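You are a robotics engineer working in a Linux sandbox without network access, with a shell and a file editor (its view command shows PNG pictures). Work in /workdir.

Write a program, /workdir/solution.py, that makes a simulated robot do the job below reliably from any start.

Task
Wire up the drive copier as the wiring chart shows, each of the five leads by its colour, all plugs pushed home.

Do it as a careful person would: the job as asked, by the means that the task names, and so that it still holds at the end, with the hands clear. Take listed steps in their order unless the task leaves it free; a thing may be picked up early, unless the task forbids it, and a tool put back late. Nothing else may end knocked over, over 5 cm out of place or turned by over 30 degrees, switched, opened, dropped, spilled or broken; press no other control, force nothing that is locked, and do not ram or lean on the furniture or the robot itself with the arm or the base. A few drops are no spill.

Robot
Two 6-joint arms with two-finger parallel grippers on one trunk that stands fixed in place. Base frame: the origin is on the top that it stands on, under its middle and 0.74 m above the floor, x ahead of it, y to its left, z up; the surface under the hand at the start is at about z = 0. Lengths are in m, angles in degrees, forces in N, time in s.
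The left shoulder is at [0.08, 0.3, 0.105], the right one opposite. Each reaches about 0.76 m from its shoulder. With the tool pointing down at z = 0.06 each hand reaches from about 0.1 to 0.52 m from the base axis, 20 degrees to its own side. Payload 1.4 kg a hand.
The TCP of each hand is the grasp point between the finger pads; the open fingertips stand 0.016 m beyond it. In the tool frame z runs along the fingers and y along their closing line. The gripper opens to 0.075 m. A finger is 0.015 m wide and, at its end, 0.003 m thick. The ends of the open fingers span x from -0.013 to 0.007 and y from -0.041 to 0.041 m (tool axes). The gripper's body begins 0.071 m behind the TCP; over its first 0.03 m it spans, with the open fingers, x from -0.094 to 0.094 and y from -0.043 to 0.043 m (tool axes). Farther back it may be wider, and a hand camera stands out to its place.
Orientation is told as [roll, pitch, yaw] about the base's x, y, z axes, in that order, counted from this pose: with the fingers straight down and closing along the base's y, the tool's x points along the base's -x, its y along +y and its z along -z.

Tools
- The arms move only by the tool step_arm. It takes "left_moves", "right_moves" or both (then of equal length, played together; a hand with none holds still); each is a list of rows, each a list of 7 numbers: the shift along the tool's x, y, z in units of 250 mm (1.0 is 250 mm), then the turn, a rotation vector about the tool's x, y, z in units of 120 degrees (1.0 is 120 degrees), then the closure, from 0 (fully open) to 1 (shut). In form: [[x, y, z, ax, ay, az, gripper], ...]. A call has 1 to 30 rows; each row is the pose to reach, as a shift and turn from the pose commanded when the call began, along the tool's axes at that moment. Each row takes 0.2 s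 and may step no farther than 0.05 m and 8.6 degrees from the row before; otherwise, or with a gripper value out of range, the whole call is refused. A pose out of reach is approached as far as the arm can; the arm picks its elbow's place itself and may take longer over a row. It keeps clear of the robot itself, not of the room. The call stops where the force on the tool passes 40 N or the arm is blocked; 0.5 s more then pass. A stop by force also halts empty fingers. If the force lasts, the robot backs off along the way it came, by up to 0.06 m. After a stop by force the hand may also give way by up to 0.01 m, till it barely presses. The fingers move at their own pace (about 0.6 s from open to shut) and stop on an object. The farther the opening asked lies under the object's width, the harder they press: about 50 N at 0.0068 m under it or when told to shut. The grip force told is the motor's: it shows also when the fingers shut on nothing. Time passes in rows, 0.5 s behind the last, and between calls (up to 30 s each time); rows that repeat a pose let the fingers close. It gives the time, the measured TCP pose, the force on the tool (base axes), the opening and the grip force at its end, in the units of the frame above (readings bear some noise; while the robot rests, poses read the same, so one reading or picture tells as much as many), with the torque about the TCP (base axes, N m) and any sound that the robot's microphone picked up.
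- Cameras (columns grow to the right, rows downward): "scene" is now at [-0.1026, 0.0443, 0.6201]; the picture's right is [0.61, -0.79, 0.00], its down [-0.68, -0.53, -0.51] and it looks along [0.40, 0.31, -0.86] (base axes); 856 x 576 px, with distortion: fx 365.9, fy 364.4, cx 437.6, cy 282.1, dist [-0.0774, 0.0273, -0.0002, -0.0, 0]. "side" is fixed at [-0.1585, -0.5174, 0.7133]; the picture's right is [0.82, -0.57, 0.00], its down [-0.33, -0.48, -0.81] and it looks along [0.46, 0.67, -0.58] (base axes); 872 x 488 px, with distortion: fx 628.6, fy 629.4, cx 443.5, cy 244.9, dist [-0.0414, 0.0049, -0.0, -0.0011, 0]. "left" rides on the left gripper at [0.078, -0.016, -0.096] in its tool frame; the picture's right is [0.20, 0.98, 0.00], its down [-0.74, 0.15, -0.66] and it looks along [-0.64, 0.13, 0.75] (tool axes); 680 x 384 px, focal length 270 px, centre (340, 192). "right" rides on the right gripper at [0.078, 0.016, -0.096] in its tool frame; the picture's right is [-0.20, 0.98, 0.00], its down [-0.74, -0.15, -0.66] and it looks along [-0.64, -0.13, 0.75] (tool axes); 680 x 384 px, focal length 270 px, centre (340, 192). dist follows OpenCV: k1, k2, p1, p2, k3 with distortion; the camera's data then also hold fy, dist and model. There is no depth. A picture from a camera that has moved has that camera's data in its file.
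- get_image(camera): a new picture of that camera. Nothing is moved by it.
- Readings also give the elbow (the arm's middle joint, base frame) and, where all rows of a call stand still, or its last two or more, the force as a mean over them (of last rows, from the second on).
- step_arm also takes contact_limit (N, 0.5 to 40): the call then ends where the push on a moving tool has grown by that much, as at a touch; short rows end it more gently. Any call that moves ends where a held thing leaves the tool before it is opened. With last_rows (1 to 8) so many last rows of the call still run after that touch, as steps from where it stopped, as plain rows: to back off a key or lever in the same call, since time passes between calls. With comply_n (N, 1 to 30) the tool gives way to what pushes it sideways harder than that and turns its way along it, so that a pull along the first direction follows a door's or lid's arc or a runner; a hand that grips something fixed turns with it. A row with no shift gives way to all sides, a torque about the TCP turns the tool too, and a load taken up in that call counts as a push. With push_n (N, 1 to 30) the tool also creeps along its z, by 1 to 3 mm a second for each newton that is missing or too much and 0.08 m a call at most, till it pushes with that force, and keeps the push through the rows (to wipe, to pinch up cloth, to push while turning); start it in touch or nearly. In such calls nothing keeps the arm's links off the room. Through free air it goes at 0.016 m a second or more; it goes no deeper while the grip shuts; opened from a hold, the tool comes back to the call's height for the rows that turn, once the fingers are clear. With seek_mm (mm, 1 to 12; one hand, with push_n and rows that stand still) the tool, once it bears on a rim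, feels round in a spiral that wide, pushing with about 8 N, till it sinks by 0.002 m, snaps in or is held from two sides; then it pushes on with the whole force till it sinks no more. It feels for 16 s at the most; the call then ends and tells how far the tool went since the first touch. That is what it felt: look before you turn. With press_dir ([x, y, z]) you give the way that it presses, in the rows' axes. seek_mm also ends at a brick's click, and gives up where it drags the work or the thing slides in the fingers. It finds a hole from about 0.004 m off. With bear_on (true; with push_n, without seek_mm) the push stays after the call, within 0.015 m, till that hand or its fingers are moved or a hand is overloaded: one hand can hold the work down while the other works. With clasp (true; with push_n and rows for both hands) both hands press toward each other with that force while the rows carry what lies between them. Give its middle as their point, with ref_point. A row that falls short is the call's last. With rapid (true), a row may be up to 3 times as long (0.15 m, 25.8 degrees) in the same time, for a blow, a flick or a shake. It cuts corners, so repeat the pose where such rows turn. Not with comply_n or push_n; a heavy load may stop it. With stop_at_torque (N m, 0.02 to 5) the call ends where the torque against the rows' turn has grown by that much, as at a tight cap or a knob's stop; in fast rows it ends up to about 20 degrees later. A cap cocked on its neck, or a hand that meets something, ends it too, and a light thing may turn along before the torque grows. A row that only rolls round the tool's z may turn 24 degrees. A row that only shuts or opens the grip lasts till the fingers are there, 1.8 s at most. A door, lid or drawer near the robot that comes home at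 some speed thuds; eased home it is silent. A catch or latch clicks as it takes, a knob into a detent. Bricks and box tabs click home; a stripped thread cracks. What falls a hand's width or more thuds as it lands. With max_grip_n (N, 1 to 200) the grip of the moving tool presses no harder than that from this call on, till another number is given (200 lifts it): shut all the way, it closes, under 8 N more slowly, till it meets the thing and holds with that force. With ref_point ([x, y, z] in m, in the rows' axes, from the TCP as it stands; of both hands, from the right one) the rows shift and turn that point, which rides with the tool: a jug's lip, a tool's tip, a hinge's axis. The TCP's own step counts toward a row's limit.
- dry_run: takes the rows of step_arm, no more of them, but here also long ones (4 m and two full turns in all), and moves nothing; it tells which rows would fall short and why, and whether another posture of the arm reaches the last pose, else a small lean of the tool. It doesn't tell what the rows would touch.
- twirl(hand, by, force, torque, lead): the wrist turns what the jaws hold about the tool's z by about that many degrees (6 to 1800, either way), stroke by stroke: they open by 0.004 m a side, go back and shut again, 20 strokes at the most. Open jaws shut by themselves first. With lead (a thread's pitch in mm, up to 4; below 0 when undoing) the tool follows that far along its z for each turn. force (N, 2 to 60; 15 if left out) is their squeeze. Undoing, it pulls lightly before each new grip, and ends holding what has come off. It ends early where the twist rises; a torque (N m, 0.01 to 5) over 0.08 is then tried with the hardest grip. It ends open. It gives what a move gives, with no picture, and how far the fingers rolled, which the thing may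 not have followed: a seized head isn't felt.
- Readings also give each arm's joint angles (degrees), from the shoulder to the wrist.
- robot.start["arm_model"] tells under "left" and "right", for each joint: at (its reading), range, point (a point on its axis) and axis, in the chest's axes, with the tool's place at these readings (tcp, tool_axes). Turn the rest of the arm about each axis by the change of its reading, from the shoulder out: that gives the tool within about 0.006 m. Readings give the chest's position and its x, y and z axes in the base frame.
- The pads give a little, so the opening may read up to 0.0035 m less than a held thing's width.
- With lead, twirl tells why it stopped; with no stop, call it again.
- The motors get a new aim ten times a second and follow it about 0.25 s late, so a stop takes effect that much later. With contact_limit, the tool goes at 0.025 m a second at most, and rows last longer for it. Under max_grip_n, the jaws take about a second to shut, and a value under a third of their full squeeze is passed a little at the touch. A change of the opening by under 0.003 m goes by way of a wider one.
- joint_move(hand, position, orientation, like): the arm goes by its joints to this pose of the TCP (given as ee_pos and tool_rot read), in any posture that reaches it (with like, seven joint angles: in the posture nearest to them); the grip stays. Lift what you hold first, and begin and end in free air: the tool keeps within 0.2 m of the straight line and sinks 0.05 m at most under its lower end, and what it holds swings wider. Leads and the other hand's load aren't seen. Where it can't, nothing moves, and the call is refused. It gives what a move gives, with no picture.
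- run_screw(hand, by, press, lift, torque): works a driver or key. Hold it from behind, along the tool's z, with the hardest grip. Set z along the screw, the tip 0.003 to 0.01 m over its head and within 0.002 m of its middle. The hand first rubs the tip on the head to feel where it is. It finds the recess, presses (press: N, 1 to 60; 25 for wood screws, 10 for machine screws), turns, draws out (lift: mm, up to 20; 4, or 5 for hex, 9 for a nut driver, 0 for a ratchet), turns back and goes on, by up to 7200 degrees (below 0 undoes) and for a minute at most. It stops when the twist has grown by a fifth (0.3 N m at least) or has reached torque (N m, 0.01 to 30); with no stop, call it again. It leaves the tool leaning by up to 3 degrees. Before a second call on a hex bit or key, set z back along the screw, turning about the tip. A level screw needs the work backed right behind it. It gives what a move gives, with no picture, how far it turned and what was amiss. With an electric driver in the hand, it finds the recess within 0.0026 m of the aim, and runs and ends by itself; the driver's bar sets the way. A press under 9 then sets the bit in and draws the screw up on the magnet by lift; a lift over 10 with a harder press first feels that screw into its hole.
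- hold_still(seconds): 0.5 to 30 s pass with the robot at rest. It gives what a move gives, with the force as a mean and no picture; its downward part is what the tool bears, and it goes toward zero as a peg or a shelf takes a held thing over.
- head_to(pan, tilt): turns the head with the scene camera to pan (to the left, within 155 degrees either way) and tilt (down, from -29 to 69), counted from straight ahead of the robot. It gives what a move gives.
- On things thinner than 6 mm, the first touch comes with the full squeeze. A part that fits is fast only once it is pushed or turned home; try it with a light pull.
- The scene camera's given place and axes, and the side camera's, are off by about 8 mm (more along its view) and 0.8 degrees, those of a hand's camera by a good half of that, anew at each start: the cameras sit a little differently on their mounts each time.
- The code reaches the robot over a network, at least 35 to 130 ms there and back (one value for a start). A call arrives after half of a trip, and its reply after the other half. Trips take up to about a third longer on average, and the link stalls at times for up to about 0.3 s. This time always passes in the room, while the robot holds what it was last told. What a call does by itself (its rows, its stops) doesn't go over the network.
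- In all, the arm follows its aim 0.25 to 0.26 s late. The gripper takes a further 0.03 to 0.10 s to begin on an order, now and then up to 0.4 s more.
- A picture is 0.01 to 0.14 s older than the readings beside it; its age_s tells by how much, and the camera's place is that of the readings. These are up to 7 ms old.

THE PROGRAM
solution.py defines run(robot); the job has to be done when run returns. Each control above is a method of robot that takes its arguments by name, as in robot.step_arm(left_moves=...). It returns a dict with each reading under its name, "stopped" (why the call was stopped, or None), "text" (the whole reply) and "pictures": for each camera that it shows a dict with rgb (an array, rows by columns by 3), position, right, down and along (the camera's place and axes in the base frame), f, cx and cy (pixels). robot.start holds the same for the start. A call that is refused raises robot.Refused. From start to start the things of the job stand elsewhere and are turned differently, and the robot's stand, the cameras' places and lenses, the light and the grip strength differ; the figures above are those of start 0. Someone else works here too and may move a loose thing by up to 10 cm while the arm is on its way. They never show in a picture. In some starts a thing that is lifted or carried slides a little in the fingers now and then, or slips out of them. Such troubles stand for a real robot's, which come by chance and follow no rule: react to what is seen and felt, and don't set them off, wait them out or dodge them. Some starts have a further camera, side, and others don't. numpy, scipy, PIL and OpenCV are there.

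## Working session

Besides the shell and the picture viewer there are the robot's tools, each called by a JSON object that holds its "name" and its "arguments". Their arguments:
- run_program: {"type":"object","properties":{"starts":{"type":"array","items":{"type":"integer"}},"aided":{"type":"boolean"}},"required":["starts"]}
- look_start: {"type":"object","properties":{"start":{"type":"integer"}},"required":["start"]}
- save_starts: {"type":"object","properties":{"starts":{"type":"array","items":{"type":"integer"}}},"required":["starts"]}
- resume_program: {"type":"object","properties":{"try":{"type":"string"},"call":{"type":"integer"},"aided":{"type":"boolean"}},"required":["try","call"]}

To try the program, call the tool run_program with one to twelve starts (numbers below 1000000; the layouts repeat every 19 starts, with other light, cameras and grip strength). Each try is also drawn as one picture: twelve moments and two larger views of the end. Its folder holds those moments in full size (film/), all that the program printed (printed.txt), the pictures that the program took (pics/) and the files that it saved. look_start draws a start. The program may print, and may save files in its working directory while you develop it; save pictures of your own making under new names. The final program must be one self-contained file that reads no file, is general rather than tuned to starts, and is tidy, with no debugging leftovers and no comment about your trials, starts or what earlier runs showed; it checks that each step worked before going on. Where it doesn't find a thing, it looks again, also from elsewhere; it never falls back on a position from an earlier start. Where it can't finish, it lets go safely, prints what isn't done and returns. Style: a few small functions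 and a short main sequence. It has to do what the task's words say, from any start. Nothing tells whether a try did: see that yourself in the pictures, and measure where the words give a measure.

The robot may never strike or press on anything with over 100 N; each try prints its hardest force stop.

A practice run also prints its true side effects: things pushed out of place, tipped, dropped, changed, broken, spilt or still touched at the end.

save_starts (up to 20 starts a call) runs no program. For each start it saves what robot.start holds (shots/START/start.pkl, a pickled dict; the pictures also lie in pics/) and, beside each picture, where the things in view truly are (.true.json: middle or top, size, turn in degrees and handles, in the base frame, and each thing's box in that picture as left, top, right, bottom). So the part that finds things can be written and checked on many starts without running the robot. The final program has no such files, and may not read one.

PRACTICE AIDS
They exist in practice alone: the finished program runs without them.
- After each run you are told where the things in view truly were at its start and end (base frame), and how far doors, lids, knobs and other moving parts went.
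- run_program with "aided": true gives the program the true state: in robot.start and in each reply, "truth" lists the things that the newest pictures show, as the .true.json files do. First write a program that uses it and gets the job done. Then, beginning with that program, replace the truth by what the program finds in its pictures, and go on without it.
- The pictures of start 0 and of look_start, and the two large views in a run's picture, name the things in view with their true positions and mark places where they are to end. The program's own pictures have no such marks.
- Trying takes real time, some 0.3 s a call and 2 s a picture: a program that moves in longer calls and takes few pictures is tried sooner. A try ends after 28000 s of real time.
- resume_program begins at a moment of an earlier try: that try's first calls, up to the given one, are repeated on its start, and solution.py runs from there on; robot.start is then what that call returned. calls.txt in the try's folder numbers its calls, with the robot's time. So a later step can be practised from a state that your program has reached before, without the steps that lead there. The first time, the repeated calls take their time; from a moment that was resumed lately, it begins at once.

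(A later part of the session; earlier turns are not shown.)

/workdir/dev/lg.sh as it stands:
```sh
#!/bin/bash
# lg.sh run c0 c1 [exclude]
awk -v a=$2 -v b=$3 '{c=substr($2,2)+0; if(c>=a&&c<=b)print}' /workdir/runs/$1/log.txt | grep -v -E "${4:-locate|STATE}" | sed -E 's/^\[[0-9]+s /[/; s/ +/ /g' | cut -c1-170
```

{"name": "run_program", "arguments": {"starts": [1905,62,81,79,80,82,84,88,89,96,85,93], "aided": true}}

```text
start 1905: the program ran to its end; ended at 504 s after 419 calls; force stops 0; side effects: none; picture: runs/032_start1905/film.png
truly, at the start (base frame, m): yellow network lead middle [0.339, 0.355, 0.004]; yellow network plug middle [0.327, 0.551, 0.007], turned -6.0 degrees; yellow network plug middle [0.362, 0.159, 0.007], turned -177.0 degrees; red power lead middle [0.327, 0.431, 0.003]; red power plug middle [0.363, 0.613, 0.006], turned 15.0 degrees; red power plug middle [0.301, 0.247, 0.006], turned -172.0 degrees; green data lead middle [0.246, 0.325, 0.003]; green data plug middle [0.253, 0.521, 0.005], turned -2.0 degrees; green data plug middle [0.24, 0.127, 0.005], turned 178.0 degrees; black power lead middle [0.211, 0.445, 0.003]; black power plug middle [0.203, 0.642, 0.006], turned 2.0 degrees; black power plug middle [0.219, 0.248, 0.006], turned -178.0 degrees; blue data lead middle [0.143, 0.357, 0.003]; blue data plug middle [0.1, 0.55, 0.005], turned 12.0 degrees; blue data plug middle [0.184, 0.165, 0.005], turned -168.0 degrees; knurled board screw middle [0.336, -0.272, 0.02], turned -90.0 degrees
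truly, at the end (base frame, m): yellow network lead middle [0.286, 0.247, 0.013]; yellow network plug middle [0.388, 0.321, 0.026], turned -90.0 degrees; yellow network plug middle [0.388, 0.171, 0.026], turned -90.0 degrees; red power lead middle [0.324, 0.412, 0.012]; red power plug middle [0.385, 0.488, 0.026], turned -86.0 degrees; red power plug middle [0.385, 0.435, 0.026], turned -90.0 degrees; green data lead middle [0.281, 0.303, 0.012]; green data plug middle [0.385, 0.359, 0.026], turned -90.0 degrees; green data plug middle [0.385, 0.252, 0.026], turned -90.0 degrees; black power lead middle [0.287, 0.529, 0.014]; black power plug middle [0.385, 0.581, 0.025], turned -90.0 degrees; black power plug middle [0.385, 0.525, 0.025], turned -90.0 degrees; blue data lead middle [0.293, 0.507, 0.023]; blue data plug middle [0.384, 0.618, 0.026], turned -88.0 degrees; blue data plug middle [0.385, 0.397, 0.026], turned -90.0 degrees; knurled board screw middle [0.336, -0.272, 0.02], turned -90.0 degrees

start 62: the program ran to its end; ended at 608 s after 507 calls; force stops 1, the hardest at 40 N; side effects: none; picture: runs/032_start62/film.png
truly, at the start (base frame, m): yellow network lead middle [0.339, 0.355, 0.004]; yellow network plug middle [0.327, 0.551, 0.007], turned -6.0 degrees; yellow network plug middle [0.362, 0.159, 0.007], turned -177.0 degrees; red power lead middle [0.327, 0.431, 0.003]; red power plug middle [0.363, 0.613, 0.006], turned 15.0 degrees; red power plug middle [0.301, 0.247, 0.006], turned -172.0 degrees; green data lead middle [0.246, 0.325, 0.003]; green data plug middle [0.253, 0.521, 0.005], turned -2.0 degrees; green data plug middle [0.24, 0.127, 0.005], turned 178.0 degrees; black power lead middle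 [0.211, 0.445, 0.003]; black power plug middle [0.203, 0.642, 0.006], turned 2.0 degrees; black power plug middle [0.219, 0.248, 0.006], turned -178.0 degrees; blue data lead middle [0.143, 0.357, 0.003]; blue data plug middle [0.1, 0.55, 0.005], turned 12.0 degrees; blue data plug middle [0.184, 0.165, 0.005], turned -168.0 degrees; knurled board screw middle [0.336, -0.272, 0.02], turned -90.0 degrees
truly, at the end (base frame, m): yellow network lead middle [0.286, 0.247, 0.012]; yellow network plug middle [0.388, 0.321, 0.026], turned -90.0 degrees; yellow network plug middle [0.388, 0.171, 0.026], turned -90.0 degrees; red power lead middle [0.324, 0.413, 0.013]; red power plug middle [0.385, 0.488, 0.026], turned -87.0 degrees; red power plug middle [0.385, 0.435, 0.026], turned -90.0 degrees; green data lead middle [0.281, 0.304, 0.013]; green data plug middle [0.385, 0.359, 0.026], turned -90.0 degrees; green data plug middle [0.385, 0.252, 0.026], turned -90.0 degrees; black power lead middle [0.28, 0.56, 0.012]; black power plug middle [0.385, 0.581, 0.026], turned -90.0 degrees; black power plug middle [0.385, 0.525, 0.025], turned -90.0 degrees; blue data lead middle [0.294, 0.508, 0.023]; blue data plug middle [0.385, 0.619, 0.026], turned -89.0 degrees; blue data plug middle [0.385, 0.397, 0.026], turned -90.0 degrees; knurled board screw middle [0.336, -0.272, 0.02], turned -90.0 degrees

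start 81: the program ran to its end; ended at 480 s after 398 calls; force stops 0; side effects: none; picture: runs/032_start81/film.png
truly, at the start (base frame, m): yellow network lead middle [0.339, 0.355, 0.004]; yellow network plug middle [0.327, 0.551, 0.007], turned -6.0 degrees; yellow network plug middle [0.362, 0.159, 0.007], turned -177.0 degrees; red power lead middle [0.327, 0.431, 0.003]; red power plug middle [0.363, 0.613, 0.006], turned 15.0 degrees; red power plug middle [0.301, 0.247, 0.006], turned -172.0 degrees; green data lead middle [0.246, 0.325, 0.003]; green data plug middle [0.253, 0.521, 0.005], turned -2.0 degrees; green data plug middle [0.24, 0.127, 0.005], turned 178.0 degrees; black power lead middle [0.211, 0.445, 0.003]; black power plug middle [0.203, 0.642, 0.006], turned 2.0 degrees; black power plug middle [0.219, 0.248, 0.006], turned -178.0 degrees; blue data lead middle [0.143, 0.357, 0.003]; blue data plug middle [0.1, 0.55, 0.005], turned 12.0 degrees; blue data plug middle [0.184, 0.165, 0.005], turned -168.0 degrees; knurled board screw middle [0.336, -0.272, 0.02], turned -90.0 degrees
truly, at the end (base frame, m): yellow network lead middle [0.286, 0.248, 0.012]; yellow network plug middle [0.388, 0.321, 0.026], turned -90.0 degrees; yellow network plug middle [0.388, 0.171, 0.026], turned -90.0 degrees; red power lead middle [0.324, 0.412, 0.013]; red power plug middle [0.385, 0.488, 0.026], turned -87.0 degrees; red power plug middle [0.385, 0.435, 0.026], turned -90.0 degrees; green data lead middle [0.281, 0.304, 0.013]; green data plug middle [0.385, 0.359, 0.026], turned -90.0 degrees; green data plug middle [0.385, 0.252, 0.026], turned -90.0 degrees; black power lead middle [0.287, 0.529, 0.014]; black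 power plug middle [0.385, 0.581, 0.025], turned -90.0 degrees; black power plug middle [0.385, 0.525, 0.025], turned -90.0 degrees; blue data lead middle [0.294, 0.507, 0.024]; blue data plug middle [0.385, 0.618, 0.026], turned -88.0 degrees; blue data plug middle [0.385, 0.397, 0.026], turned -90.0 degrees; knurled board screw middle [0.336, -0.272, 0.02], turned -90.0 degrees

start 79: the program ran to its end; ended at 514 s after 429 calls; force stops 0; side effects: none; picture: runs/032_start79/film.png
truly, at the start (base frame, m): yellow network lead middle [0.321, 0.323, 0.003]; yellow network plug middle [0.339, 0.52, 0.007], turned -8.0 degrees; yellow network plug middle [0.317, 0.125, 0.007], turned -179.0 degrees; red power lead middle [0.302, 0.425, 0.003]; red power plug middle [0.317, 0.622, 0.006], turned -4.0 degrees; red power plug middle [0.286, 0.229, 0.006], turned 176.0 degrees; green data lead middle [0.243, 0.387, 0.003]; green data plug middle [0.256, 0.584, 0.005], turned -4.0 degrees; green data plug middle [0.232, 0.19, 0.005], turned 176.0 degrees; black power lead middle [0.198, 0.452, 0.003]; black power plug middle [0.185, 0.649, 0.006], turned 4.0 degrees; black power plug middle [0.21, 0.255, 0.006], turned -176.0 degrees; blue data lead middle [0.147, 0.445, 0.003]; blue data plug middle [0.121, 0.64, 0.005], turned 8.0 degrees; blue data plug middle [0.172, 0.25, 0.005], turned -172.0 degrees; knurled board screw middle [0.336, -0.272, 0.02], turned -90.0 degrees
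truly, at the end (base frame, m): yellow network lead middle [0.286, 0.247, 0.013]; yellow network plug middle [0.388, 0.321, 0.026], turned -90.0 degrees; yellow network plug middle [0.388, 0.171, 0.026], turned -90.0 degrees; red power lead middle [0.28, 0.455, 0.013]; red power plug middle [0.385, 0.489, 0.026], turned -90.0 degrees; red power plug middle [0.385, 0.435, 0.026], turned -90.0 degrees; green data lead middle [0.281, 0.304, 0.012]; green data plug middle [0.385, 0.359, 0.026], turned -90.0 degrees; green data plug middle [0.385, 0.252, 0.025], turned -90.0 degrees; black power lead middle [0.282, 0.539, 0.012]; black power plug middle [0.385, 0.581, 0.026], turned -90.0 degrees; black power plug middle [0.385, 0.525, 0.026], turned -90.0 degrees; blue data lead middle [0.294, 0.503, 0.017]; blue data plug middle [0.385, 0.618, 0.026], turned -88.0 degrees; blue data plug middle [0.385, 0.397, 0.026], turned -90.0 degrees; knurled board screw middle [0.336, -0.272, 0.02], turned -90.0 degrees

start 80: the program ran to its end; ended at 501 s after 412 calls; force stops 0; side effects: none; picture: runs/032_start80/film.png
truly, at the start (base frame, m): yellow network lead middle [0.338, 0.363, 0.004]; yellow network plug middle [0.316, 0.559, 0.007], turned 0.0 degrees; yellow network plug middle [0.353, 0.168, 0.007], turned -178.0 degrees; red power lead middle [0.329, 0.448, 0.003]; red power plug middle [0.36, 0.638, 0.006], turned 2.0 degrees; red power plug middle [0.301, 0.26, 0.006], turned -172.0 degrees; green data lead middle [0.255, 0.364, 0.003]; green data plug middle [0.245, 0.561, 0.005], turned 3.0 degrees; green data plug middle [0.266, 0.167, 0.005], turned -177.0 degrees; black power lead middle [0.176, 0.44, 0.003]; black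 power plug middle [0.193, 0.636, 0.006], turned -5.0 degrees; black power plug middle [0.16, 0.243, 0.006], turned 175.0 degrees; blue data lead middle [0.159, 0.325, 0.003]; blue data plug middle [0.164, 0.522, 0.005], turned 1.0 degrees; blue data plug middle [0.144, 0.129, 0.005], turned 175.0 degrees; knurled board screw middle [0.336, -0.272, 0.02], turned -90.0 degrees
truly, at the end (base frame, m): yellow network lead middle [0.286, 0.248, 0.012]; yellow network plug middle [0.388, 0.321, 0.026], turned -90.0 degrees; yellow network plug middle [0.388, 0.171, 0.026], turned -90.0 degrees; red power lead middle [0.334, 0.419, 0.011]; red power plug middle [0.385, 0.489, 0.026], turned -90.0 degrees; red power plug middle [0.385, 0.434, 0.026], turned -88.0 degrees; green data lead middle [0.281, 0.303, 0.013]; green data plug middle [0.385, 0.359, 0.026], turned -90.0 degrees; green data plug middle [0.385, 0.252, 0.026], turned -90.0 degrees; black power lead middle [0.283, 0.536, 0.012]; black power plug middle [0.385, 0.581, 0.026], turned -90.0 degrees; black power plug middle [0.385, 0.525, 0.026], turned -90.0 degrees; blue data lead middle [0.294, 0.51, 0.016]; blue data plug middle [0.385, 0.618, 0.026], turned -88.0 degrees; blue data plug middle [0.385, 0.397, 0.026], turned -90.0 degrees; knurled board screw middle [0.336, -0.272, 0.02], turned -90.0 degrees

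start 82: the program ran to its end; ended at 459 s after 373 calls; force stops 0; side effects: none; picture: runs/032_start82/film.png
truly, at the start (base frame, m): yellow network lead middle [0.339, 0.332, 0.003]; yellow network plug middle [0.349, 0.529, 0.007], turned -3.0 degrees; yellow network plug middle [0.329, 0.134, 0.007], turned 177.0 degrees; red power lead middle [0.305, 0.455, 0.003]; red power plug middle [0.329, 0.651, 0.006], turned -7.0 degrees; red power plug middle [0.279, 0.26, 0.006], turned 173.0 degrees; green data lead middle [0.254, 0.357, 0.003]; green data plug middle [0.258, 0.554, 0.005], turned -1.0 degrees; green data plug middle [0.25, 0.16, 0.005], turned 179.0 degrees; black power lead middle [0.227, 0.429, 0.003]; black power plug middle [0.233, 0.626, 0.006], turned -2.0 degrees; black power plug middle [0.222, 0.232, 0.006], turned 178.0 degrees; blue data lead middle [0.162, 0.33, 0.003]; blue data plug middle [0.132, 0.525, 0.005], turned 9.0 degrees; blue data plug middle [0.191, 0.135, 0.005], turned -171.0 degrees; knurled board screw middle [0.336, -0.272, 0.02], turned -90.0 degrees
truly, at the end (base frame, m): yellow network lead middle [0.286, 0.247, 0.012]; yellow network plug middle [0.388, 0.321, 0.026], turned -90.0 degrees; yellow network plug middle [0.388, 0.171, 0.026], turned -90.0 degrees; red power lead middle [0.282, 0.447, 0.012]; red power plug middle [0.385, 0.489, 0.025], turned -90.0 degrees; red power plug middle [0.385, 0.435, 0.026], turned -90.0 degrees; green data lead middle [0.281, 0.304, 0.012]; green data plug middle [0.385, 0.359, 0.025], turned -90.0 degrees; green data plug middle [0.385, 0.252, 0.025], turned -90.0 degrees; black power lead middle [0.284, 0.532, 0.011]; black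 power plug middle [0.385, 0.581, 0.025], turned -90.0 degrees; black power plug middle [0.385, 0.525, 0.025], turned -90.0 degrees; blue data lead middle [0.294, 0.506, 0.016]; blue data plug middle [0.385, 0.618, 0.026], turned -88.0 degrees; blue data plug middle [0.385, 0.397, 0.026], turned -90.0 degrees; knurled board screw middle [0.336, -0.272, 0.02], turned -90.0 degrees

start 84: the program ran to its end; ended at 520 s after 469 calls; force stops 0; side effects: none; picture: runs/032_start84/film.png
truly, at the start (base frame, m): yellow network lead middle [0.328, 0.301, 0.003]; yellow network plug middle [0.313, 0.498, 0.007], turned 4.0 degrees; yellow network plug middle [0.343, 0.103, 0.007], turned -176.0 degrees; red power lead middle [0.346, 0.43, 0.003]; red power plug middle [0.333, 0.627, 0.006], turned 3.0 degrees; red power plug middle [0.357, 0.233, 0.006], turned -177.0 degrees; green data lead middle [0.24, 0.268, 0.003]; green data plug middle [0.24, 0.465, 0.005], turned -1.0 degrees; green data plug middle [0.243, 0.071, 0.005], turned -179.0 degrees; black power lead middle [0.189, 0.45, 0.004]; black power plug middle [0.169, 0.646, 0.006], turned 5.0 degrees; black power plug middle [0.204, 0.254, 0.006], turned -179.0 degrees; blue data lead middle [0.216, 0.449, 0.003]; blue data plug middle [0.271, 0.638, 0.005], turned -18.0 degrees; blue data plug middle [0.158, 0.261, 0.005], turned 164.0 degrees; knurled board screw middle [0.336, -0.272, 0.02], turned -90.0 degrees
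truly, at the end (base frame, m): yellow network lead middle [0.286, 0.247, 0.013]; yellow network plug middle [0.388, 0.321, 0.026], turned -90.0 degrees; yellow network plug middle [0.388, 0.171, 0.026], turned -90.0 degrees; red power lead middle [0.28, 0.454, 0.013]; red power plug middle [0.385, 0.489, 0.026], turned -90.0 degrees; red power plug middle [0.385, 0.435, 0.026], turned -90.0 degrees; green data lead middle [0.281, 0.304, 0.013]; green data plug middle [0.385, 0.359, 0.026], turned -90.0 degrees; green data plug middle [0.385, 0.252, 0.026], turned -90.0 degrees; black power lead middle [0.28, 0.549, 0.013]; black power plug middle [0.385, 0.581, 0.026], turned -90.0 degrees; black power plug middle [0.385, 0.525, 0.026], turned -90.0 degrees; blue data lead middle [0.295, 0.5, 0.011]; blue data plug middle [0.385, 0.618, 0.026], turned -88.0 degrees; blue data plug middle [0.385, 0.397, 0.025], turned -90.0 degrees; knurled board screw middle [0.336, -0.272, 0.02], turned -90.0 degrees

start 88: the program ran to its end; ended at 459 s after 374 calls; force stops 0; side effects: none; picture: runs/032_start88/film.png
truly, at the start (base frame, m): yellow network lead middle [0.36, 0.35, 0.003]; yellow network plug middle [0.36, 0.548, 0.007], turned 0.0 degrees; yellow network plug middle [0.36, 0.152, 0.007], turned 180.0 degrees; red power lead middle [0.276, 0.426, 0.003]; red power plug middle [0.261, 0.623, 0.006], turned 4.0 degrees; red power plug middle [0.289, 0.229, 0.006], turned -176.0 degrees; green data lead middle [0.238, 0.322, 0.003]; green data plug middle [0.25, 0.518, 0.005], turned -3.0 degrees; green data plug middle [0.227, 0.125, 0.005], turned 177.0 degrees; black power lead middle [0.219, 0.407, 0.003]; black power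 plug middle [0.218, 0.604, 0.006], turned 0.0 degrees; black power plug middle [0.22, 0.21, 0.006], turned -180.0 degrees; blue data lead middle [0.175, 0.411, 0.003]; blue data plug middle [0.178, 0.608, 0.005], turned -1.0 degrees; blue data plug middle [0.17, 0.214, 0.005], turned 179.0 degrees; knurled board screw middle [0.336, -0.272, 0.02], turned -90.0 degrees
truly, at the end (base frame, m): yellow network lead middle [0.286, 0.247, 0.012]; yellow network plug middle [0.388, 0.321, 0.026], turned -90.0 degrees; yellow network plug middle [0.388, 0.171, 0.026], turned -90.0 degrees; red power lead middle [0.282, 0.446, 0.012]; red power plug middle [0.385, 0.489, 0.026], turned -90.0 degrees; red power plug middle [0.385, 0.435, 0.026], turned -90.0 degrees; green data lead middle [0.281, 0.303, 0.013]; green data plug middle [0.385, 0.359, 0.026], turned -90.0 degrees; green data plug middle [0.385, 0.252, 0.026], turned -90.0 degrees; black power lead middle [0.28, 0.551, 0.011]; black power plug middle [0.385, 0.581, 0.025], turned -90.0 degrees; black power plug middle [0.385, 0.525, 0.025], turned -90.0 degrees; blue data lead middle [0.294, 0.505, 0.016]; blue data plug middle [0.385, 0.618, 0.026], turned -88.0 degrees; blue data plug middle [0.385, 0.397, 0.026], turned -90.0 degrees; knurled board screw middle [0.336, -0.272, 0.02], turned -90.0 degrees

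start 89: the program ran to its end; ended at 455 s after 395 calls; force stops 0; side effects: none; picture: runs/032_start89/film.png
truly, at the start (base frame, m): yellow network lead middle [0.339, 0.3, 0.003]; yellow network plug middle [0.341, 0.498, 0.007], turned -3.0 degrees; yellow network plug middle [0.344, 0.102, 0.007], turned -178.0 degrees; red power lead middle [0.297, 0.356, 0.003]; red power plug middle [0.289, 0.553, 0.006], turned 2.0 degrees; red power plug middle [0.305, 0.16, 0.006], turned -173.0 degrees; green data lead middle [0.258, 0.326, 0.003]; green data plug middle [0.25, 0.522, 0.005], turned 2.0 degrees; green data plug middle [0.267, 0.129, 0.005], turned -178.0 degrees; black power lead middle [0.323, 0.423, 0.003]; black power plug middle [0.338, 0.62, 0.006], turned -4.0 degrees; black power plug middle [0.311, 0.227, 0.006], turned 179.0 degrees; blue data lead middle [0.187, 0.441, 0.003]; blue data plug middle [0.204, 0.637, 0.005], turned -5.0 degrees; blue data plug middle [0.168, 0.245, 0.005], turned 175.0 degrees; knurled board screw middle [0.336, -0.272, 0.02], turned -90.0 degrees
truly, at the end (base frame, m): yellow network lead middle [0.286, 0.248, 0.012]; yellow network plug middle [0.388, 0.321, 0.026], turned -90.0 degrees; yellow network plug middle [0.388, 0.171, 0.026], turned -90.0 degrees; red power lead middle [0.285, 0.437, 0.012]; red power plug middle [0.385, 0.489, 0.026], turned -90.0 degrees; red power plug middle [0.385, 0.435, 0.026], turned -90.0 degrees; green data lead middle [0.281, 0.304, 0.013]; green data plug middle [0.385, 0.359, 0.026], turned -90.0 degrees; green data plug middle [0.385, 0.252, 0.026], turned -90.0 degrees; black power lead middle [0.305, 0.506, 0.011]; black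 power plug middle [0.385, 0.58, 0.026], turned -88.0 degrees; black power plug middle [0.385, 0.525, 0.026], turned -90.0 degrees; blue data lead middle [0.294, 0.506, 0.014]; blue data plug middle [0.385, 0.618, 0.026], turned -88.0 degrees; blue data plug middle [0.385, 0.397, 0.026], turned -90.0 degrees; knurled board screw middle [0.336, -0.272, 0.02], turned -90.0 degrees

start 96: the program ran to its end; ended at 471 s after 490 calls; force stops 0; side effects: none; picture: runs/032_start96/film.png
truly, at the start (base frame, m): yellow network lead middle [0.334, 0.394, 0.003]; yellow network plug middle [0.333, 0.592, 0.007], turned 0.0 degrees; yellow network plug middle [0.336, 0.196, 0.007], turned -179.0 degrees; red power lead middle [0.293, 0.448, 0.003]; red power plug middle [0.294, 0.646, 0.006], turned -1.0 degrees; red power plug middle [0.29, 0.251, 0.006], turned 179.0 degrees; green data lead middle [0.261, 0.326, 0.003]; green data plug middle [0.253, 0.523, 0.005], turned 3.0 degrees; green data plug middle [0.27, 0.129, 0.005], turned -177.0 degrees; black power lead middle [0.194, 0.44, 0.003]; black power plug middle [0.237, 0.632, 0.006], turned -12.0 degrees; black power plug middle [0.148, 0.248, 0.006], turned 171.0 degrees; blue data lead middle [0.179, 0.276, 0.004]; blue data plug middle [0.161, 0.469, 0.005], turned -8.0 degrees; blue data plug middle [0.211, 0.082, 0.005], turned -175.0 degrees; knurled board screw middle [0.336, -0.272, 0.02], turned -90.0 degrees
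truly, at the end (base frame, m): yellow network lead middle [0.286, 0.249, 0.013]; yellow network plug middle [0.388, 0.321, 0.026], turned -90.0 degrees; yellow network plug middle [0.388, 0.171, 0.026], turned -90.0 degrees; red power lead middle [0.282, 0.446, 0.012]; red power plug middle [0.385, 0.489, 0.026], turned -90.0 degrees; red power plug middle [0.385, 0.435, 0.026], turned -90.0 degrees; green data lead middle [0.281, 0.303, 0.013]; green data plug middle [0.385, 0.359, 0.026], turned -90.0 degrees; green data plug middle [0.385, 0.252, 0.026], turned -90.0 degrees; black power lead middle [0.28, 0.554, 0.013]; black power plug middle [0.385, 0.581, 0.026], turned -90.0 degrees; black power plug middle [0.385, 0.525, 0.026], turned -90.0 degrees; blue data lead middle [0.295, 0.508, 0.015]; blue data plug middle [0.385, 0.619, 0.026], turned -90.0 degrees; blue data plug middle [0.385, 0.397, 0.026], turned -90.0 degrees; knurled board screw middle [0.336, -0.272, 0.02], turned -90.0 degrees

start 85: the program ran to its end; ended at 504 s after 420 calls; force stops 0; side effects: none; picture: runs/032_start85/film.png
truly, at the start (base frame, m): yellow network lead middle [0.354, 0.456, 0.003]; yellow network plug middle [0.35, 0.654, 0.007], turned 1.0 degrees; yellow network plug middle [0.358, 0.258, 0.007], turned -179.0 degrees; red power lead middle [0.306, 0.382, 0.003]; red power plug middle [0.315, 0.579, 0.006], turned -1.0 degrees; red power plug middle [0.305, 0.185, 0.006], turned 179.0 degrees; green data lead middle [0.299, 0.29, 0.004]; green data plug middle [0.335, 0.482, 0.005], turned -3.0 degrees; green data plug middle [0.251, 0.1, 0.005], turned 171.0 degrees; black power lead middle [0.188, 0.442, 0.003]; black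 power plug middle [0.144, 0.635, 0.006], turned 13.0 degrees; black power plug middle [0.232, 0.25, 0.006], turned -167.0 degrees; blue data lead middle [0.172, 0.343, 0.003]; blue data plug middle [0.187, 0.539, 0.005], turned -5.0 degrees; blue data plug middle [0.156, 0.146, 0.005], turned 175.0 degrees; knurled board screw middle [0.336, -0.272, 0.02], turned -90.0 degrees
truly, at the end (base frame, m): yellow network lead middle [0.286, 0.249, 0.012]; yellow network plug middle [0.388, 0.321, 0.026], turned -90.0 degrees; yellow network plug middle [0.388, 0.171, 0.026], turned -90.0 degrees; red power lead middle [0.294, 0.427, 0.01]; red power plug middle [0.385, 0.489, 0.026], turned -90.0 degrees; red power plug middle [0.385, 0.434, 0.026], turned -88.0 degrees; green data lead middle [0.281, 0.303, 0.012]; green data plug middle [0.385, 0.359, 0.026], turned -90.0 degrees; green data plug middle [0.385, 0.252, 0.025], turned -90.0 degrees; black power lead middle [0.28, 0.557, 0.013]; black power plug middle [0.385, 0.581, 0.025], turned -90.0 degrees; black power plug middle [0.385, 0.525, 0.026], turned -90.0 degrees; blue data lead middle [0.295, 0.507, 0.012]; blue data plug middle [0.385, 0.618, 0.026], turned -89.0 degrees; blue data plug middle [0.385, 0.397, 0.026], turned -90.0 degrees; knurled board screw middle [0.336, -0.272, 0.02], turned -90.0 degrees

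start 93: the program ran to its end; ended at 467 s after 379 calls; force stops 0; side effects: none; picture: runs/032_start93/film.png
truly, at the start (base frame, m): yellow network lead middle [0.348, 0.416, 0.003]; yellow network plug middle [0.345, 0.614, 0.007], turned 1.0 degrees; yellow network plug middle [0.35, 0.218, 0.007], turned -179.0 degrees; red power lead middle [0.333, 0.323, 0.003]; red power plug middle [0.315, 0.519, 0.006], turned 9.0 degrees; red power plug middle [0.333, 0.126, 0.006], turned 179.0 degrees; green data lead middle [0.233, 0.366, 0.003]; green data plug middle [0.243, 0.562, 0.005], turned -3.0 degrees; green data plug middle [0.224, 0.169, 0.005], turned 176.0 degrees; black power lead middle [0.193, 0.435, 0.003]; black power plug middle [0.17, 0.631, 0.006], turned 7.0 degrees; black power plug middle [0.217, 0.24, 0.006], turned -173.0 degrees; blue data lead middle [0.168, 0.27, 0.003]; blue data plug middle [0.211, 0.462, 0.005], turned -15.0 degrees; blue data plug middle [0.134, 0.076, 0.005], turned 170.0 degrees; knurled board screw middle [0.336, -0.272, 0.02], turned -90.0 degrees
truly, at the end (base frame, m): yellow network lead middle [0.286, 0.248, 0.012]; yellow network plug middle [0.388, 0.321, 0.026], turned -90.0 degrees; yellow network plug middle [0.388, 0.171, 0.026], turned -90.0 degrees; red power lead middle [0.284, 0.442, 0.012]; red power plug middle [0.385, 0.489, 0.026], turned -90.0 degrees; red power plug middle [0.385, 0.435, 0.026], turned -90.0 degrees; green data lead middle [0.281, 0.303, 0.013]; green data plug middle [0.385, 0.359, 0.026], turned -90.0 degrees; green data plug middle [0.385, 0.252, 0.025], turned -90.0 degrees; black power lead middle [0.283, 0.537, 0.012]; black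 power plug middle [0.385, 0.581, 0.025], turned -90.0 degrees; black power plug middle [0.385, 0.525, 0.025], turned -90.0 degrees; blue data lead middle [0.295, 0.506, 0.014]; blue data plug middle [0.385, 0.618, 0.026], turned -88.0 degrees; blue data plug middle [0.385, 0.397, 0.026], turned -90.0 degrees; knurled board screw middle [0.336, -0.272, 0.02], turned -90.0 degrees
```

```bash
cd /workdir; python3 dev/sum.py '032*' 8 | cut -c1-200; cat > dev/gr.sh <<'E'
#!/bin/bash
for r in /workdir/runs/$1; do s=${r##*start}; echo "L$((s%19)) $s: $(awk '/=====/{cur=$5; next} /\] grasp/{g=$5","$6","$7","$8} /\] gripped/{if(g!="0,0,0,0")printf "%s:%s(%.1f) ", cur, g,$5}' $r/log.txt)"; done | sort -V
E
chmod +x dev/gr.sh; dev/gr.sh '032*'
```

```text
032_start62 604s c505  |3:GapH |4:GaapH |1:GaapH |2:GapH |5:GapapH |0:Gaphphaphphaphphaphphaaaaaphphaphphaaaaaphph!G |8:GD |9:GapH |7:GapH |6:GapH |8:G!D |8:GapH [0,0,0,0,0,0,0,0,0,0]
   c165 v43 NOTE berth 0.05
   0 c278 v75 the plug does not go into its socket
   c281 v75 ['stopped in row 7 (left hand): the force on the tool passed its limit at 40 ']
   c289 v76 NOTE push again 0
   8 c429 v102 the plug has slid in the fingers
032_start79 510s c427  |3:GapH |4:GapH |1:GapH |2:GapH |0:GapH |5:GDGaaaaapaapapH |8:GD |9:GapH |7:GapaapapH |6:GapH |8:GapH [0,0,0,0,0,0,0,0,0,0]
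032_start80 497s c410  |3:GapH |4:GaapH |1:GaapaapH |2:GapH |5:G!D |5:GaapH |0:GaapH |8:GD |9:GapH |7:GapH |6:GapH |8:GapH [0,0,0,0,0,0,0,0,0,0]
   5 c179 v47 the plug has slid in the fingers
032_start81 476s c396  |3:GapH |4:GaapH |1:GaaapH |2:GapH |5:GaphpapH |0:GaapH |8:GD |9:GapH |7:GapH |6:GaapH |8:GapH [0,0,0,0,0,0,0,0,0,0]
   c166 v43 NOTE berth 0.05
032_start82 455s c371  |3:GapH |4:GapH |1:GapH |2:GapH |5:GaapH |0:GapH |8:GD |9:GapH |7:GaapH |6:GaapH |8:GapH [0,0,0,0,0,0,0,0,0,0]
   c151 v41 NOTE berth 0.03
032_start84 516s c467  |3:GapH |4:GapH |1:GapH |2:! |2:! |2:! |2:GapH |0:GaapH |5:GDGapH |8:GD |9:GapH |7:GapH |6:GapH |8:GapH [0,0,0,0,0,0,0,0,0,0]
   2 c136 v37 there is no way to a pose
   2 c153 v40 there is no way to a pose
   2 c170 v43 there is no way to a pose
032_start85 500s c418  |3:GapH |4:GaapH |5:GaapH |0:GapH |1:GapH |2:! |2:! |2:GapH |8:GD |9:GaapH |7:GaapH |6:GapH |8:GapH [0,0,0,0,0,0,0,0,0,0]
   c107 v30 NOTE berth 0.05
   2 c205 v49 there is no way to a pose
   2 c222 v52 there is no way to a pose
032_start88 455s c372  |3:GapH |4:GapH |1:GapH |2:GaapH |0:GapH |5:GaapH |8:GD |9:GapH |7:GapH |6:GaaaaapH |8:GapH [0,0,0,0,0,0,0,0,0,0]
032_start89 452s c393  |1:GapH |2:GapH |3:GaaaapH |4:GapH |0:GaaaapH |5:GapH |8:GD |9:GaapH |7:GapH |6:GapH |8:GaapH [0,0,0,0,0,0,0,0,0,0]
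   c313 v73 NOTE berth 0.015
032_start93 463s c377  |3:GaapH |4:GapH |5:GapH |0:GapH |1:GapH |2:GapH |8:GD |9:GapH |7:GapH |6:GapaapapH |8:GapH [0,0,0,0,0,0,0,0,0,0]
032_start96 468s c488  |3:GapH |4:GaapH |5:GapH |0:GaapH |1:GapH |2:GDGapH |8:GD |9:GaphpapH |7:GapapH |6:GaapH |8:GapH [0,0,0,0,0,0,0,0,0,0]
032_start1905 500s c417  |3:GapH |4:GapH |1:GapH |2:GaphpapH |5:! |5:GaapH |0:GaaapH |8:GD |9:GapH |7:GaapH |6:GaaapH |8:GapH [-1,0,0,0,0,0,0,0,0,0]
   c173 v46 NOTE berth 0.05
   c174 v46 ["row 18 (row 18: the arm would meet the robot's body; short by 0.015 m and 7"]
   5 c174 v46 there is no way to a pose
   c191 v48 NOTE berth 0.05
L1 96: 0:0,0,20,12(0.6) 2:0,18,10,-12(0.9) 
L3 79: 5:0,18,0,0(1.6) 
L4 80: 3:0,0,-10,0(1.3) 2:0,0,20,-12(1.1) 
L5 62: 3:0,0,-20,-12(1.0) 5:0,0,-10,0(1.2) 
L5 81: 3:0,0,-20,-12(1.2) 5:0,0,-10,0(1.2) 
L5 1905: 3:0,0,-20,-12(1.3) 5:0,0,-10,0(1.4) 
L6 82: 
L8 84: 5:0,18,0,-12(1.0) 5:0,0,20,0(1.2) 
L9 85: 5:0,0,-10,0(1.2) 9:0,0,10,0(1.1) 
L12 88: 5:0,0,20,-12(1.1) 9:0,0,10,0(1.2) 
L13 89: 5:0,0,20,-12(1.0) 
L17 93: 
```

```bash
cd /workdir && dev/lg.sh 032_start62 205 300 | cut -c1-200; echo; dev/lg.sh 032_start84 118 190 | cut -c1-200
```

```text
[c205 v52] at [ 0.81 -0.18 2.24 -0.05 -0.04 -0. ] (87,586,5|7,90,h10) (385,397,26|-90,90,h10)
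[c206 v52] gripped 1.3
[c214 v54] hold [-6.25 0.19 4.38 0. -0.41 0. ] (340,617,30|-88,92,h12) (385,397,26|-90,90,h10)
[c215 v55] held [-0.75 -0.06 0.23 -0. 0.21 -0. ] (340,617,30|-88,92,h12) (385,397,26|-90,90,h10)
[c216 v55] approach [0.5 0.26 0.48] [ 0. -0.13 -0.24]
[c218 v56] held [-1.21 -0.07 0.56 -0. -0.13 0. ] (376,619,27|-88,92,h13) (385,397,26|-90,90,h10)
[c218 v56] pressed [ 6.27 -2.74 3.86] seen [ 4.1 0.46 1.78 -0.14 -1.82 -0.71]
[c219 v56] pushed 18 False [ 9.55 -0.35 -0.29]
[c220 v57] held [-1.03 -0.08 0.51 -0. -0.17 -0. ] (383,618,25|-88,93,h13) (385,397,26|-90,90,h10)
[c220 v57] pressed [ 9.55 -0.35 -0.29] seen [ 8.77 -0.01 -0.24 -0.31 -1.5 -0.29]
[c221 v57] pushed 25 False [ 9.73 -0.24 0.35]
[c223 v58] held [-1.13 -0.06 0.54 -0. -0.22 0. ] (383,619,24|-90,95,h15) (385,397,26|-90,90,h10)
[c224 v58] approach [ 7.93 -0.65 -1.03] [0. 0.2 0.27]
[c226 v59] held [-1.12 -0.07 0.54 -0. -0.12 0. ] (383,619,25|-89,93,h14) (385,397,26|-90,90,h10)
[c226 v59] pressed [12.17 -5.18 1.44] seen [10.29 -0.66 -0.41 0.2 -2.27 -1.77]
[c227 v59] pushed 18 False [10.69 -3.39 -0.44]
[c228 v60] held [-1.04 -0.06 0.52 -0. -0.19 -0. ] (383,619,25|-89,92,h13) (385,397,26|-90,90,h10)
[c228 v60] pressed [10.69 -3.39 -0.44] seen [ 9.38 -0.32 -0.39 -0.45 -1.25 -1.14]
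[c229 v60] pushed 25 False [10.56 -3.56 -0.61]
[c231 v61] held [-1.22 -0.04 0.62 -0. -0.2 -0. ] (383,619,25|-90,94,h15) (385,397,26|-90,90,h10)
[c232 v61] approach [ 7.73 -0.79 -0.43] [0. 0.59 0.49]
[c234 v62] held [-1.17 -0.05 0.55 -0. -0.16 0. ] (383,619,25|-89,93,h13) (385,397,26|-90,90,h10)
[c234 v62] pressed [12.17 -5.84 1.14] seen [10.32 -0.78 -0.49 -0.03 -2.12 -1.75]
[c235 v62] pushed 18 False [10.24 -3.9 -0.57]
[c236 v63] held [-1.07 -0.07 0.51 -0. -0.23 -0. ] (383,618,25|-89,92,h13) (385,397,26|-90,90,h10)
[c236 v63] pressed [10.24 -3.9 -0.57] seen [ 8.91 -0.4 -0.43 -0.56 -1.12 -1.02]
[c237 v63] pushed 25 False [10.28 -3.81 -0.32]
[c239 v64] held [-1.15 -0.04 0.55 -0. -0.12 -0. ] (383,619,25|-90,94,h15) (385,397,26|-90,90,h10)
[c240 v64] approach [ 7.29 -0.59 0.68] [0. 0.89 0.15]
[c242 v65] held [-1.38 -0.04 0.6 0. -0.03 0. ] (383,619,25|-89,93,h14) (385,397,26|-90,90,h10)
[c242 v65] pressed [12.01 -5.95 2.26] seen [10.06 -0.87 0.73 -0.35 -2.29 -1.89]
[c243 v65] pushed 18 False [10.34 -3.8 0.84]
[c244 v66] held [-1.17 -0.06 0.54 -0. -0.15 0. ] (383,618,25|-89,92,h13) (385,397,26|-90,90,h10)
[c244 v66] pressed [10.34 -3.8 0.84] seen [ 9.06 -0.35 0.81 -0.81 -1.47 -0.85]
[c245 v66] pushed 25 False [10.34 -3.67 1.08]
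[c247 v67] held [-1.1 -0.03 0.56 -0. 0.05 -0. ] (383,619,25|-90,94,h15) (385,397,26|-90,90,h10)
[c248 v67] approach [ 7.78 -1.16 -2.23] [0. 1.47 1.26]
[c249 v67] approach [ 8.51 -1.71 -1.8 ] [0. 2.32 2.17]
[c250 v67] approach [ 7.5 -0.66 -1.87] [0. 2.65 3.1 ]
[c251 v67] approach [ 7.95 -1.35 -1.87] [0. 3.32 4. ]
[c252 v67] approach [ 7.6 -0.85 -1.59] [0. 3.75 4. ]
[c254 v68] held [-1.23 -0.1 0.57 -0. -0.11 -0. ] (383,619,25|-89,92,h13) (385,397,26|-90,90,h10)
[c254 v68] pressed [12.01 -6.06 0.22] seen [10.79 -1.58 -1.74 -0.21 -2. -2.04]
[c255 v68] pushed 18 False [10.95 -4.19 -1.6 ]
[c256 v69] held [-1.12 -0.09 0.54 -0. -0.23 -0. ] (383,619,25|-89,92,h13) (385,397,26|-90,90,h10)
[c256 v69] pressed [10.95 -4.19 -1.6 ] seen [ 9.49 -0.73 -1.78 -0.81 -1.43 -1.05]
[c257 v69] pushed 25 False [10.63 -4.32 -1.41]
[c259 v70] held [-0.67 -0.09 0.46 -0. 0.08 -0. ] (383,619,25|-90,94,h14) (385,397,26|-90,90,h10)
[c260 v70] approach [ 7.52 -0.64 0.78] [0. 4. 3.61]
[c262 v71] held [-1.19 -0.07 0.55 -0. -0.17 -0. ] (383,619,25|-89,93,h13) (385,397,26|-90,90,h10)
[c262 v71] pressed [12.62 -6.32 2.73] seen [10.42 -1. 1.86 -0.89 -2.23 -2.03]
[c263 v71] pushed 18 False [10.93 -4.23 1.12]
[c264 v72] held [-1.2 -0.09 0.55 -0. -0.12 0. ] (383,618,25|-89,92,h13) (385,397,26|-90,90,h10)
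[c264 v72] pressed [10.93 -4.23 1.12] seen [ 9.2 -0.53 1.99 -1.04 -1.58 -0.86]
[c265 v72] pushed 25 False [10.92 -4.2 1.07]
[c267 v73] held [-0.16 -0.11 0.29 -0. 0.09 -0. ] (383,619,25|-91,94,h15) (385,397,26|-90,90,h10)
[c268 v73] approach [ 8.09 -0.89 -3.44] [0. 4. 4.]
[c269 v73] approach [ 8.13 -1.39 -3.54] [0. 4. 4.]
[c270 v73] approach [ 8.91 -2.02 -3.26] [0. 4. 4.]
[c271 v73] approach [ 8.35 -1.62 -3.26] [0. 4. 4.]
[c272 v73] approach [ 7.76 -1.14 -3.38] [0. 4. 4.]
[c274 v74] held [-0.77 -0.07 0.47 -0. 0.17 0. ] (382,619,25|-89,92,h13) (385,397,26|-90,90,h10)
[c274 v74] pressed [12.64 -6.53 -1.47] seen [10.22 -1.41 -3.34 -0.78 -1.54 -1.92]
[c275 v74] pushed 18 False [11.29 -4.49 -3.49]
[c276 v75] held [-1.46 -0.06 0.62 -0. 0.13 0. ] (383,619,25|-89,92,h13) (385,397,26|-90,90,h10)
[c276 v75] pressed [11.29 -4.49 -3.49] seen [ 8.85 -0.93 -3.09 -0.91 -1.02 -1. ]
[c277 v75] pushed 25 False [10.85 -4.24 -3.57]
[c278 v75] TROUBLE the plug does not go into its socket
[c281 v75] !! ['stopped in row 7 (left hand): the force on the tool passed its limit at 40 N (the readings are from after the stop); the commanded pose is now the measure
[c289 v76] inspect 0 [-4.75 0.96 0.41 1.02 -1.68 -1.93] [0.61] [1.] [1.]
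[c289 v76] NOTE push again 0
[c295 v76] at [-0.44 0.17 0.06 -0.01 0. 0.16] (381,621,25|-95,92,h12) (385,397,26|-90,90,h10)
[c296 v76] gripped 1.0
[c297 v76] !! ['heard: snap']

[c119 v35] held [-0.12 0.07 0.09 -0. 0.79 0. ] (376,581,28|-90,91,h13) (209,263,6|174,90,h12)
[c119 v35] pressed [ 5.02 -0.11 3.84] seen [ 3.17 0.06 2.26 0.19 -1.11 -0.27]
[c120 v35] !! ['heard: snap']
[c120 v35] pushed 18 True [11.15 -0.08 0.27]
[c122 v35] ========= 2 black [0.27 0.48 0.53 0.35 0.47 0.31] [ 0.05 0.03 -0.13 -0.03 0.01 0.02]
[c125 v36] spot black [(1.78, 88.0, 217.0, 6.0, -90), (1.94, 210.0, 269.0, 6.0, 80)]
[c126 v36] grasp 0 0 -10 0
[c130 v37] spot black [(2.4, 210.0, 270.0, 6.0, -98)]
[c131 v37] grasp 0 0 0 0
[c136 v37] TROUBLE there is no way to a pose
[c139 v38] inspect 2 [ -4.02 0.32 0.1 -47.9 1.74 -1.14] [0.29] [0.85] [0.]
[c139 v38] ========= 2 black [0.27 0.48 0.53 0.35 0.47 0.31] [ 0.05 0.03 -0.13 -0.03 0.01 0.02]
[c142 v39] spot black [(1.79, 88.0, 217.0, 6.0, -91), (1.39, 395.0, 150.0, 6.0, 148), (1.97, 210.0, 269.0, 6.0, 79), (1.33, 275.0, 505.0, 6.0, 21)]
[c143 v39] grasp 0 0 -10 0
[c147 v40] spot black [(2.43, 210.0, 272.0, 6.0, -97)]
[c148 v40] grasp 0 0 0 0
[c153 v40] TROUBLE there is no way to a pose
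[c156 v41] inspect 2 [ -3.89 0.39 0.1 -50.47 3.2 -2.01] [0.31] [0.84] [0.]
[c156 v41] ========= 2 black [0.27 0.48 0.53 0.35 0.47 0.31] [ 0.05 0.03 -0.13 -0.03 0.01 0.02]
[c159 v42] spot black [(1.78, 89.0, 218.0, 6.0, -91), (1.94, 211.0, 269.0, 6.0, 80), (1.35, 283.0, 516.0, 6.0, 14)]
[c160 v42] grasp 0 0 -10 0
[c164 v43] spot black [(2.47, 210.0, 271.0, 6.0, -97)]
[c165 v43] grasp 0 0 0 0
[c170 v43] TROUBLE there is no way to a pose
[c173 v44] inspect 2 [-4.29 0.36 0.15 41.31 -0.16 -3.2 ] [0.32] [0.84] [0.]
[c173 v44] ========= 2 black [0.27 0.48 0.53 0.35 0.47 0.31] [ 0.05 0.03 -0.13 -0.03 0.01 0.02]
[c176 v45] spot black [(1.78, 88.0, 217.0, 6.0, -90), (1.97, 210.0, 270.0, 6.0, -99), (1.38, 396.0, 150.0, 6.0, 150)]
[c177 v45] grasp 0 0 0 0
[c181 v46] spot black [(2.45, 209.0, 263.0, 6.0, -98)]
[c182 v46] grasp 0 0 0 0
[c183 v46] at [ 0.11 -0.89 -0.31 -0.56 -0.05 0.45] (385,581,26|-90,91,h13) (210,267,6|173,90,h12)
[c184 v46] gripped 1.2
```

```bash
cd /workdir && dev/lg.sh 032_start85 185 240 'locate|STATE|held' | cut -c1-200; echo; dev/lg.sh 032_start1905 155 195 'locate|STATE|held'| cut -c1-200; echo; dev/lg.sh 032_start80 165 181 'locate|STATE|held'; dev/lg.sh 032_start62 415 430 'locate|STATE|held'; echo; dev/lg.sh 032_start79 225 275 'locate|STATE|held'
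```

```text
[c186 v46] approach [0.45 0.12 0.86] [ 0. -0.06 -0.43]
[c188 v47] pressed [ 5.58 -1.73 4.34] seen [ 5.59 0.13 2.36 0.05 -0.51 -0.67]
[c189 v47] !! ['heard: snap']
[c189 v47] pushed 18 True [10.21 1.03 -0.24]
[c191 v47] ========= 2 black [0.31 0.53 0.56 0.47 0.39 0.33] [ 0.07 -0.05 -0.11 -0.07 0.01 0.03]
[c194 v48] spot black [(1.93, 224.0, 268.0, 6.0, 93)]
[c195 v48] grasp 0 0 -20 0
[c199 v49] spot black [(2.32, 224.0, 270.0, 6.0, -86)]
[c200 v49] grasp 0 0 0 0
[c205 v49] TROUBLE there is no way to a pose
[c208 v50] inspect 2 [ -4.06 0.7 0.14 -41.65 4.04 -2.25] [0.3] [0.83] [0.]
[c208 v50] ========= 2 black [0.31 0.53 0.56 0.47 0.39 0.33] [ 0.07 -0.05 -0.11 -0.07 0.01 0.03]
[c211 v51] spot black [(1.93, 224.0, 268.0, 6.0, 92)]
[c212 v51] grasp 0 0 -20 0
[c216 v52] spot black [(2.26, 224.0, 271.0, 6.0, -86)]
[c217 v52] grasp 0 0 0 0
[c222 v52] TROUBLE there is no way to a pose
[c225 v53] inspect 2 [ -3.87 0.63 0.07 -43.33 4.23 -2.09] [0.29] [0.82] [0.]
[c225 v53] ========= 2 black [0.31 0.53 0.56 0.47 0.39 0.33] [ 0.07 -0.05 -0.11 -0.07 0.01 0.03]
[c228 v54] spot black [(1.9, 224.0, 268.0, 6.0, -89)]
[c229 v54] grasp 0 0 0 0
[c233 v55] spot black [(2.52, 224.0, 261.0, 6.0, -86)]
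[c234 v55] grasp 0 0 0 0
[c238 v55] at [-0.93 0.41 1.9 0.12 0.26 0.16] (385,581,25|-90,92,h14) (224,265,6|-177,90,h12)
[c239 v55] gripped 1.4

[c157 v44] approach [ 0.45 -0.79 0.32] [ 0. 0.89 -0.18]
[c159 v45] pressed [ 5.89 -3.16 3.92] seen [ 2.93 0.33 2.7 0.07 -0.78 -0.29]
[c160 v45] !! ['heard: snap']
[c160 v45] pushed 18 True [11.49 -0.03 -0.47]
[c162 v45] ========= 5 blue [0.32 0.52 0.52 0.48 0.36 0.37] [-0.09 0.05 -0.07 -0.01 -0.06 -0.1 ]
[c165 v46] spot blue [(2.45, 183.0, 166.0, 5.0, -77)]
[c168 v46] grasp 0 0 -10 0
[c173 v46] NOTE berth 0.05
[c174 v46] !! ["left hand out of reach, approached as far as the arm can: row 18 (row 18: the arm would meet the robot's body; short by 0.015 m and 7.0 degrees)"]
[c174 v46] TROUBLE there is no way to a pose
[c180 v47] inspect 5 [-4.12 -0.4 -0.06 1.48 11.45 2.67] [0.29] [0.9] [0.]
[c180 v47] ========= 5 blue [0.32 0.52 0.52 0.48 0.36 0.37] [-0.09 0.05 -0.07 -0.01 -0.06 -0.1 ]
[c183 v48] spot blue [(2.49, 183.0, 166.0, 5.0, -77)]
[c186 v48] grasp 0 0 -10 0
[c191 v48] NOTE berth 0.05
[c193 v49] spot blue [(2.36, 184.0, 163.0, 5.0, -77)]

[c168 v45] spot blue [(2.41, 145.0, 127.0, 5.0, -95)]
[c169 v45] grasp 0 0 0 0
[c170 v45] at [-1.08 -0.2 -0.45 -0.25 0.32 -0.02] (164,522,5|1,90,h10) (144,129,5|175,90,h10)
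[c171 v45] gripped 1.2
[c179 v47] hold [-2.05 0.11 2.73 -0. -9.92 -0. ] (147,611,5|-7,90,h10) (346,397,27|-90,90,h11)
[c179 v47] TROUBLE the plug has slid in the fingers
[c418 v100] spot green [(2.48, 211.0, 42.0, 5.0, -103)]
[c419 v100] grasp 0 0 0 0
[c420 v100] at [0.54 1.21 0.09 0.44 0.05 0.38] (385,359,26|-90,91,h11) (210,42,5|169,90,h10)
[c421 v100] gripped 1.1
[c429 v102] hold [ -0.02 -0.34 0.35 -0. -11.48 0. ] (385,359,26|-90,91,h11) (350,250,25|-90,104,h21)
[c429 v102] TROUBLE the plug has slid in the fingers

[c225 v56] approach [-3.01 1.7 -1.82] [0. 0.09 1.98]
[c226 v56] approach [-2.93 0.88 -0.9 ] [ 0. -0.35 2.43]
[c228 v57] pressed [ 0.7 -1.07 1.59] seen [-1.17 2.06 -1.59 0.03 1.07 0.05]
[c231 v58] approach [-1.71 0.05 -0.15] [ 0. -0.38 2.5 ]
[c233 v59] pressed [ 5.04 -1.98 2.22] seen [ 1.99 0.46 0.53 -0.11 -0.95 -0.4 ]
[c234 v59] !! ['heard: snap']
[c234 v59] pushed 18 True [ 6.66 -0.26 -0.01]
[c236 v59] ========= 8 green [0.3 0.44 0.55 0.5 0.34 0.32] [ 0.03 -0.01 -0.18 -0.23 -0.08 0.1 ]
[c239 v60] spot green [(2.38, 233.0, 193.0, 5.0, -92)]
[c240 v60] grasp 0 0 0 0
[c244 v61] spot green [(2.29, 233.0, 193.0, 5.0, -92)]
[c245 v61] grasp 0 0 0 0
[c247 v61] at [-0.26 -0.07 0.05 0.11 0.15 0.31] (256,584,5|-5,90,h10) (232,192,5|179,90,h10)
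[c248 v61] gripped 1.3
[c257 v62] set down [208. -44. 6.] -90.0928 18.6584
[c262 v62] ========= 9 yellow [0.3 0.4 0.52 0.51 0.32 0.32] [ 0. -0.1 -0.13 -0.21 -0.05 0.09]
[c265 v63] spot yellow []
[c268 v64] spot yellow [(2.49, 318.0, 128.0, 7.0, -87)]
[c269 v64] grasp 0 0 0 0
[c273 v65] spot yellow [(2.41, 318.0, 128.0, 7.0, -89)]
[c274 v65] grasp 0 0 0 0
```

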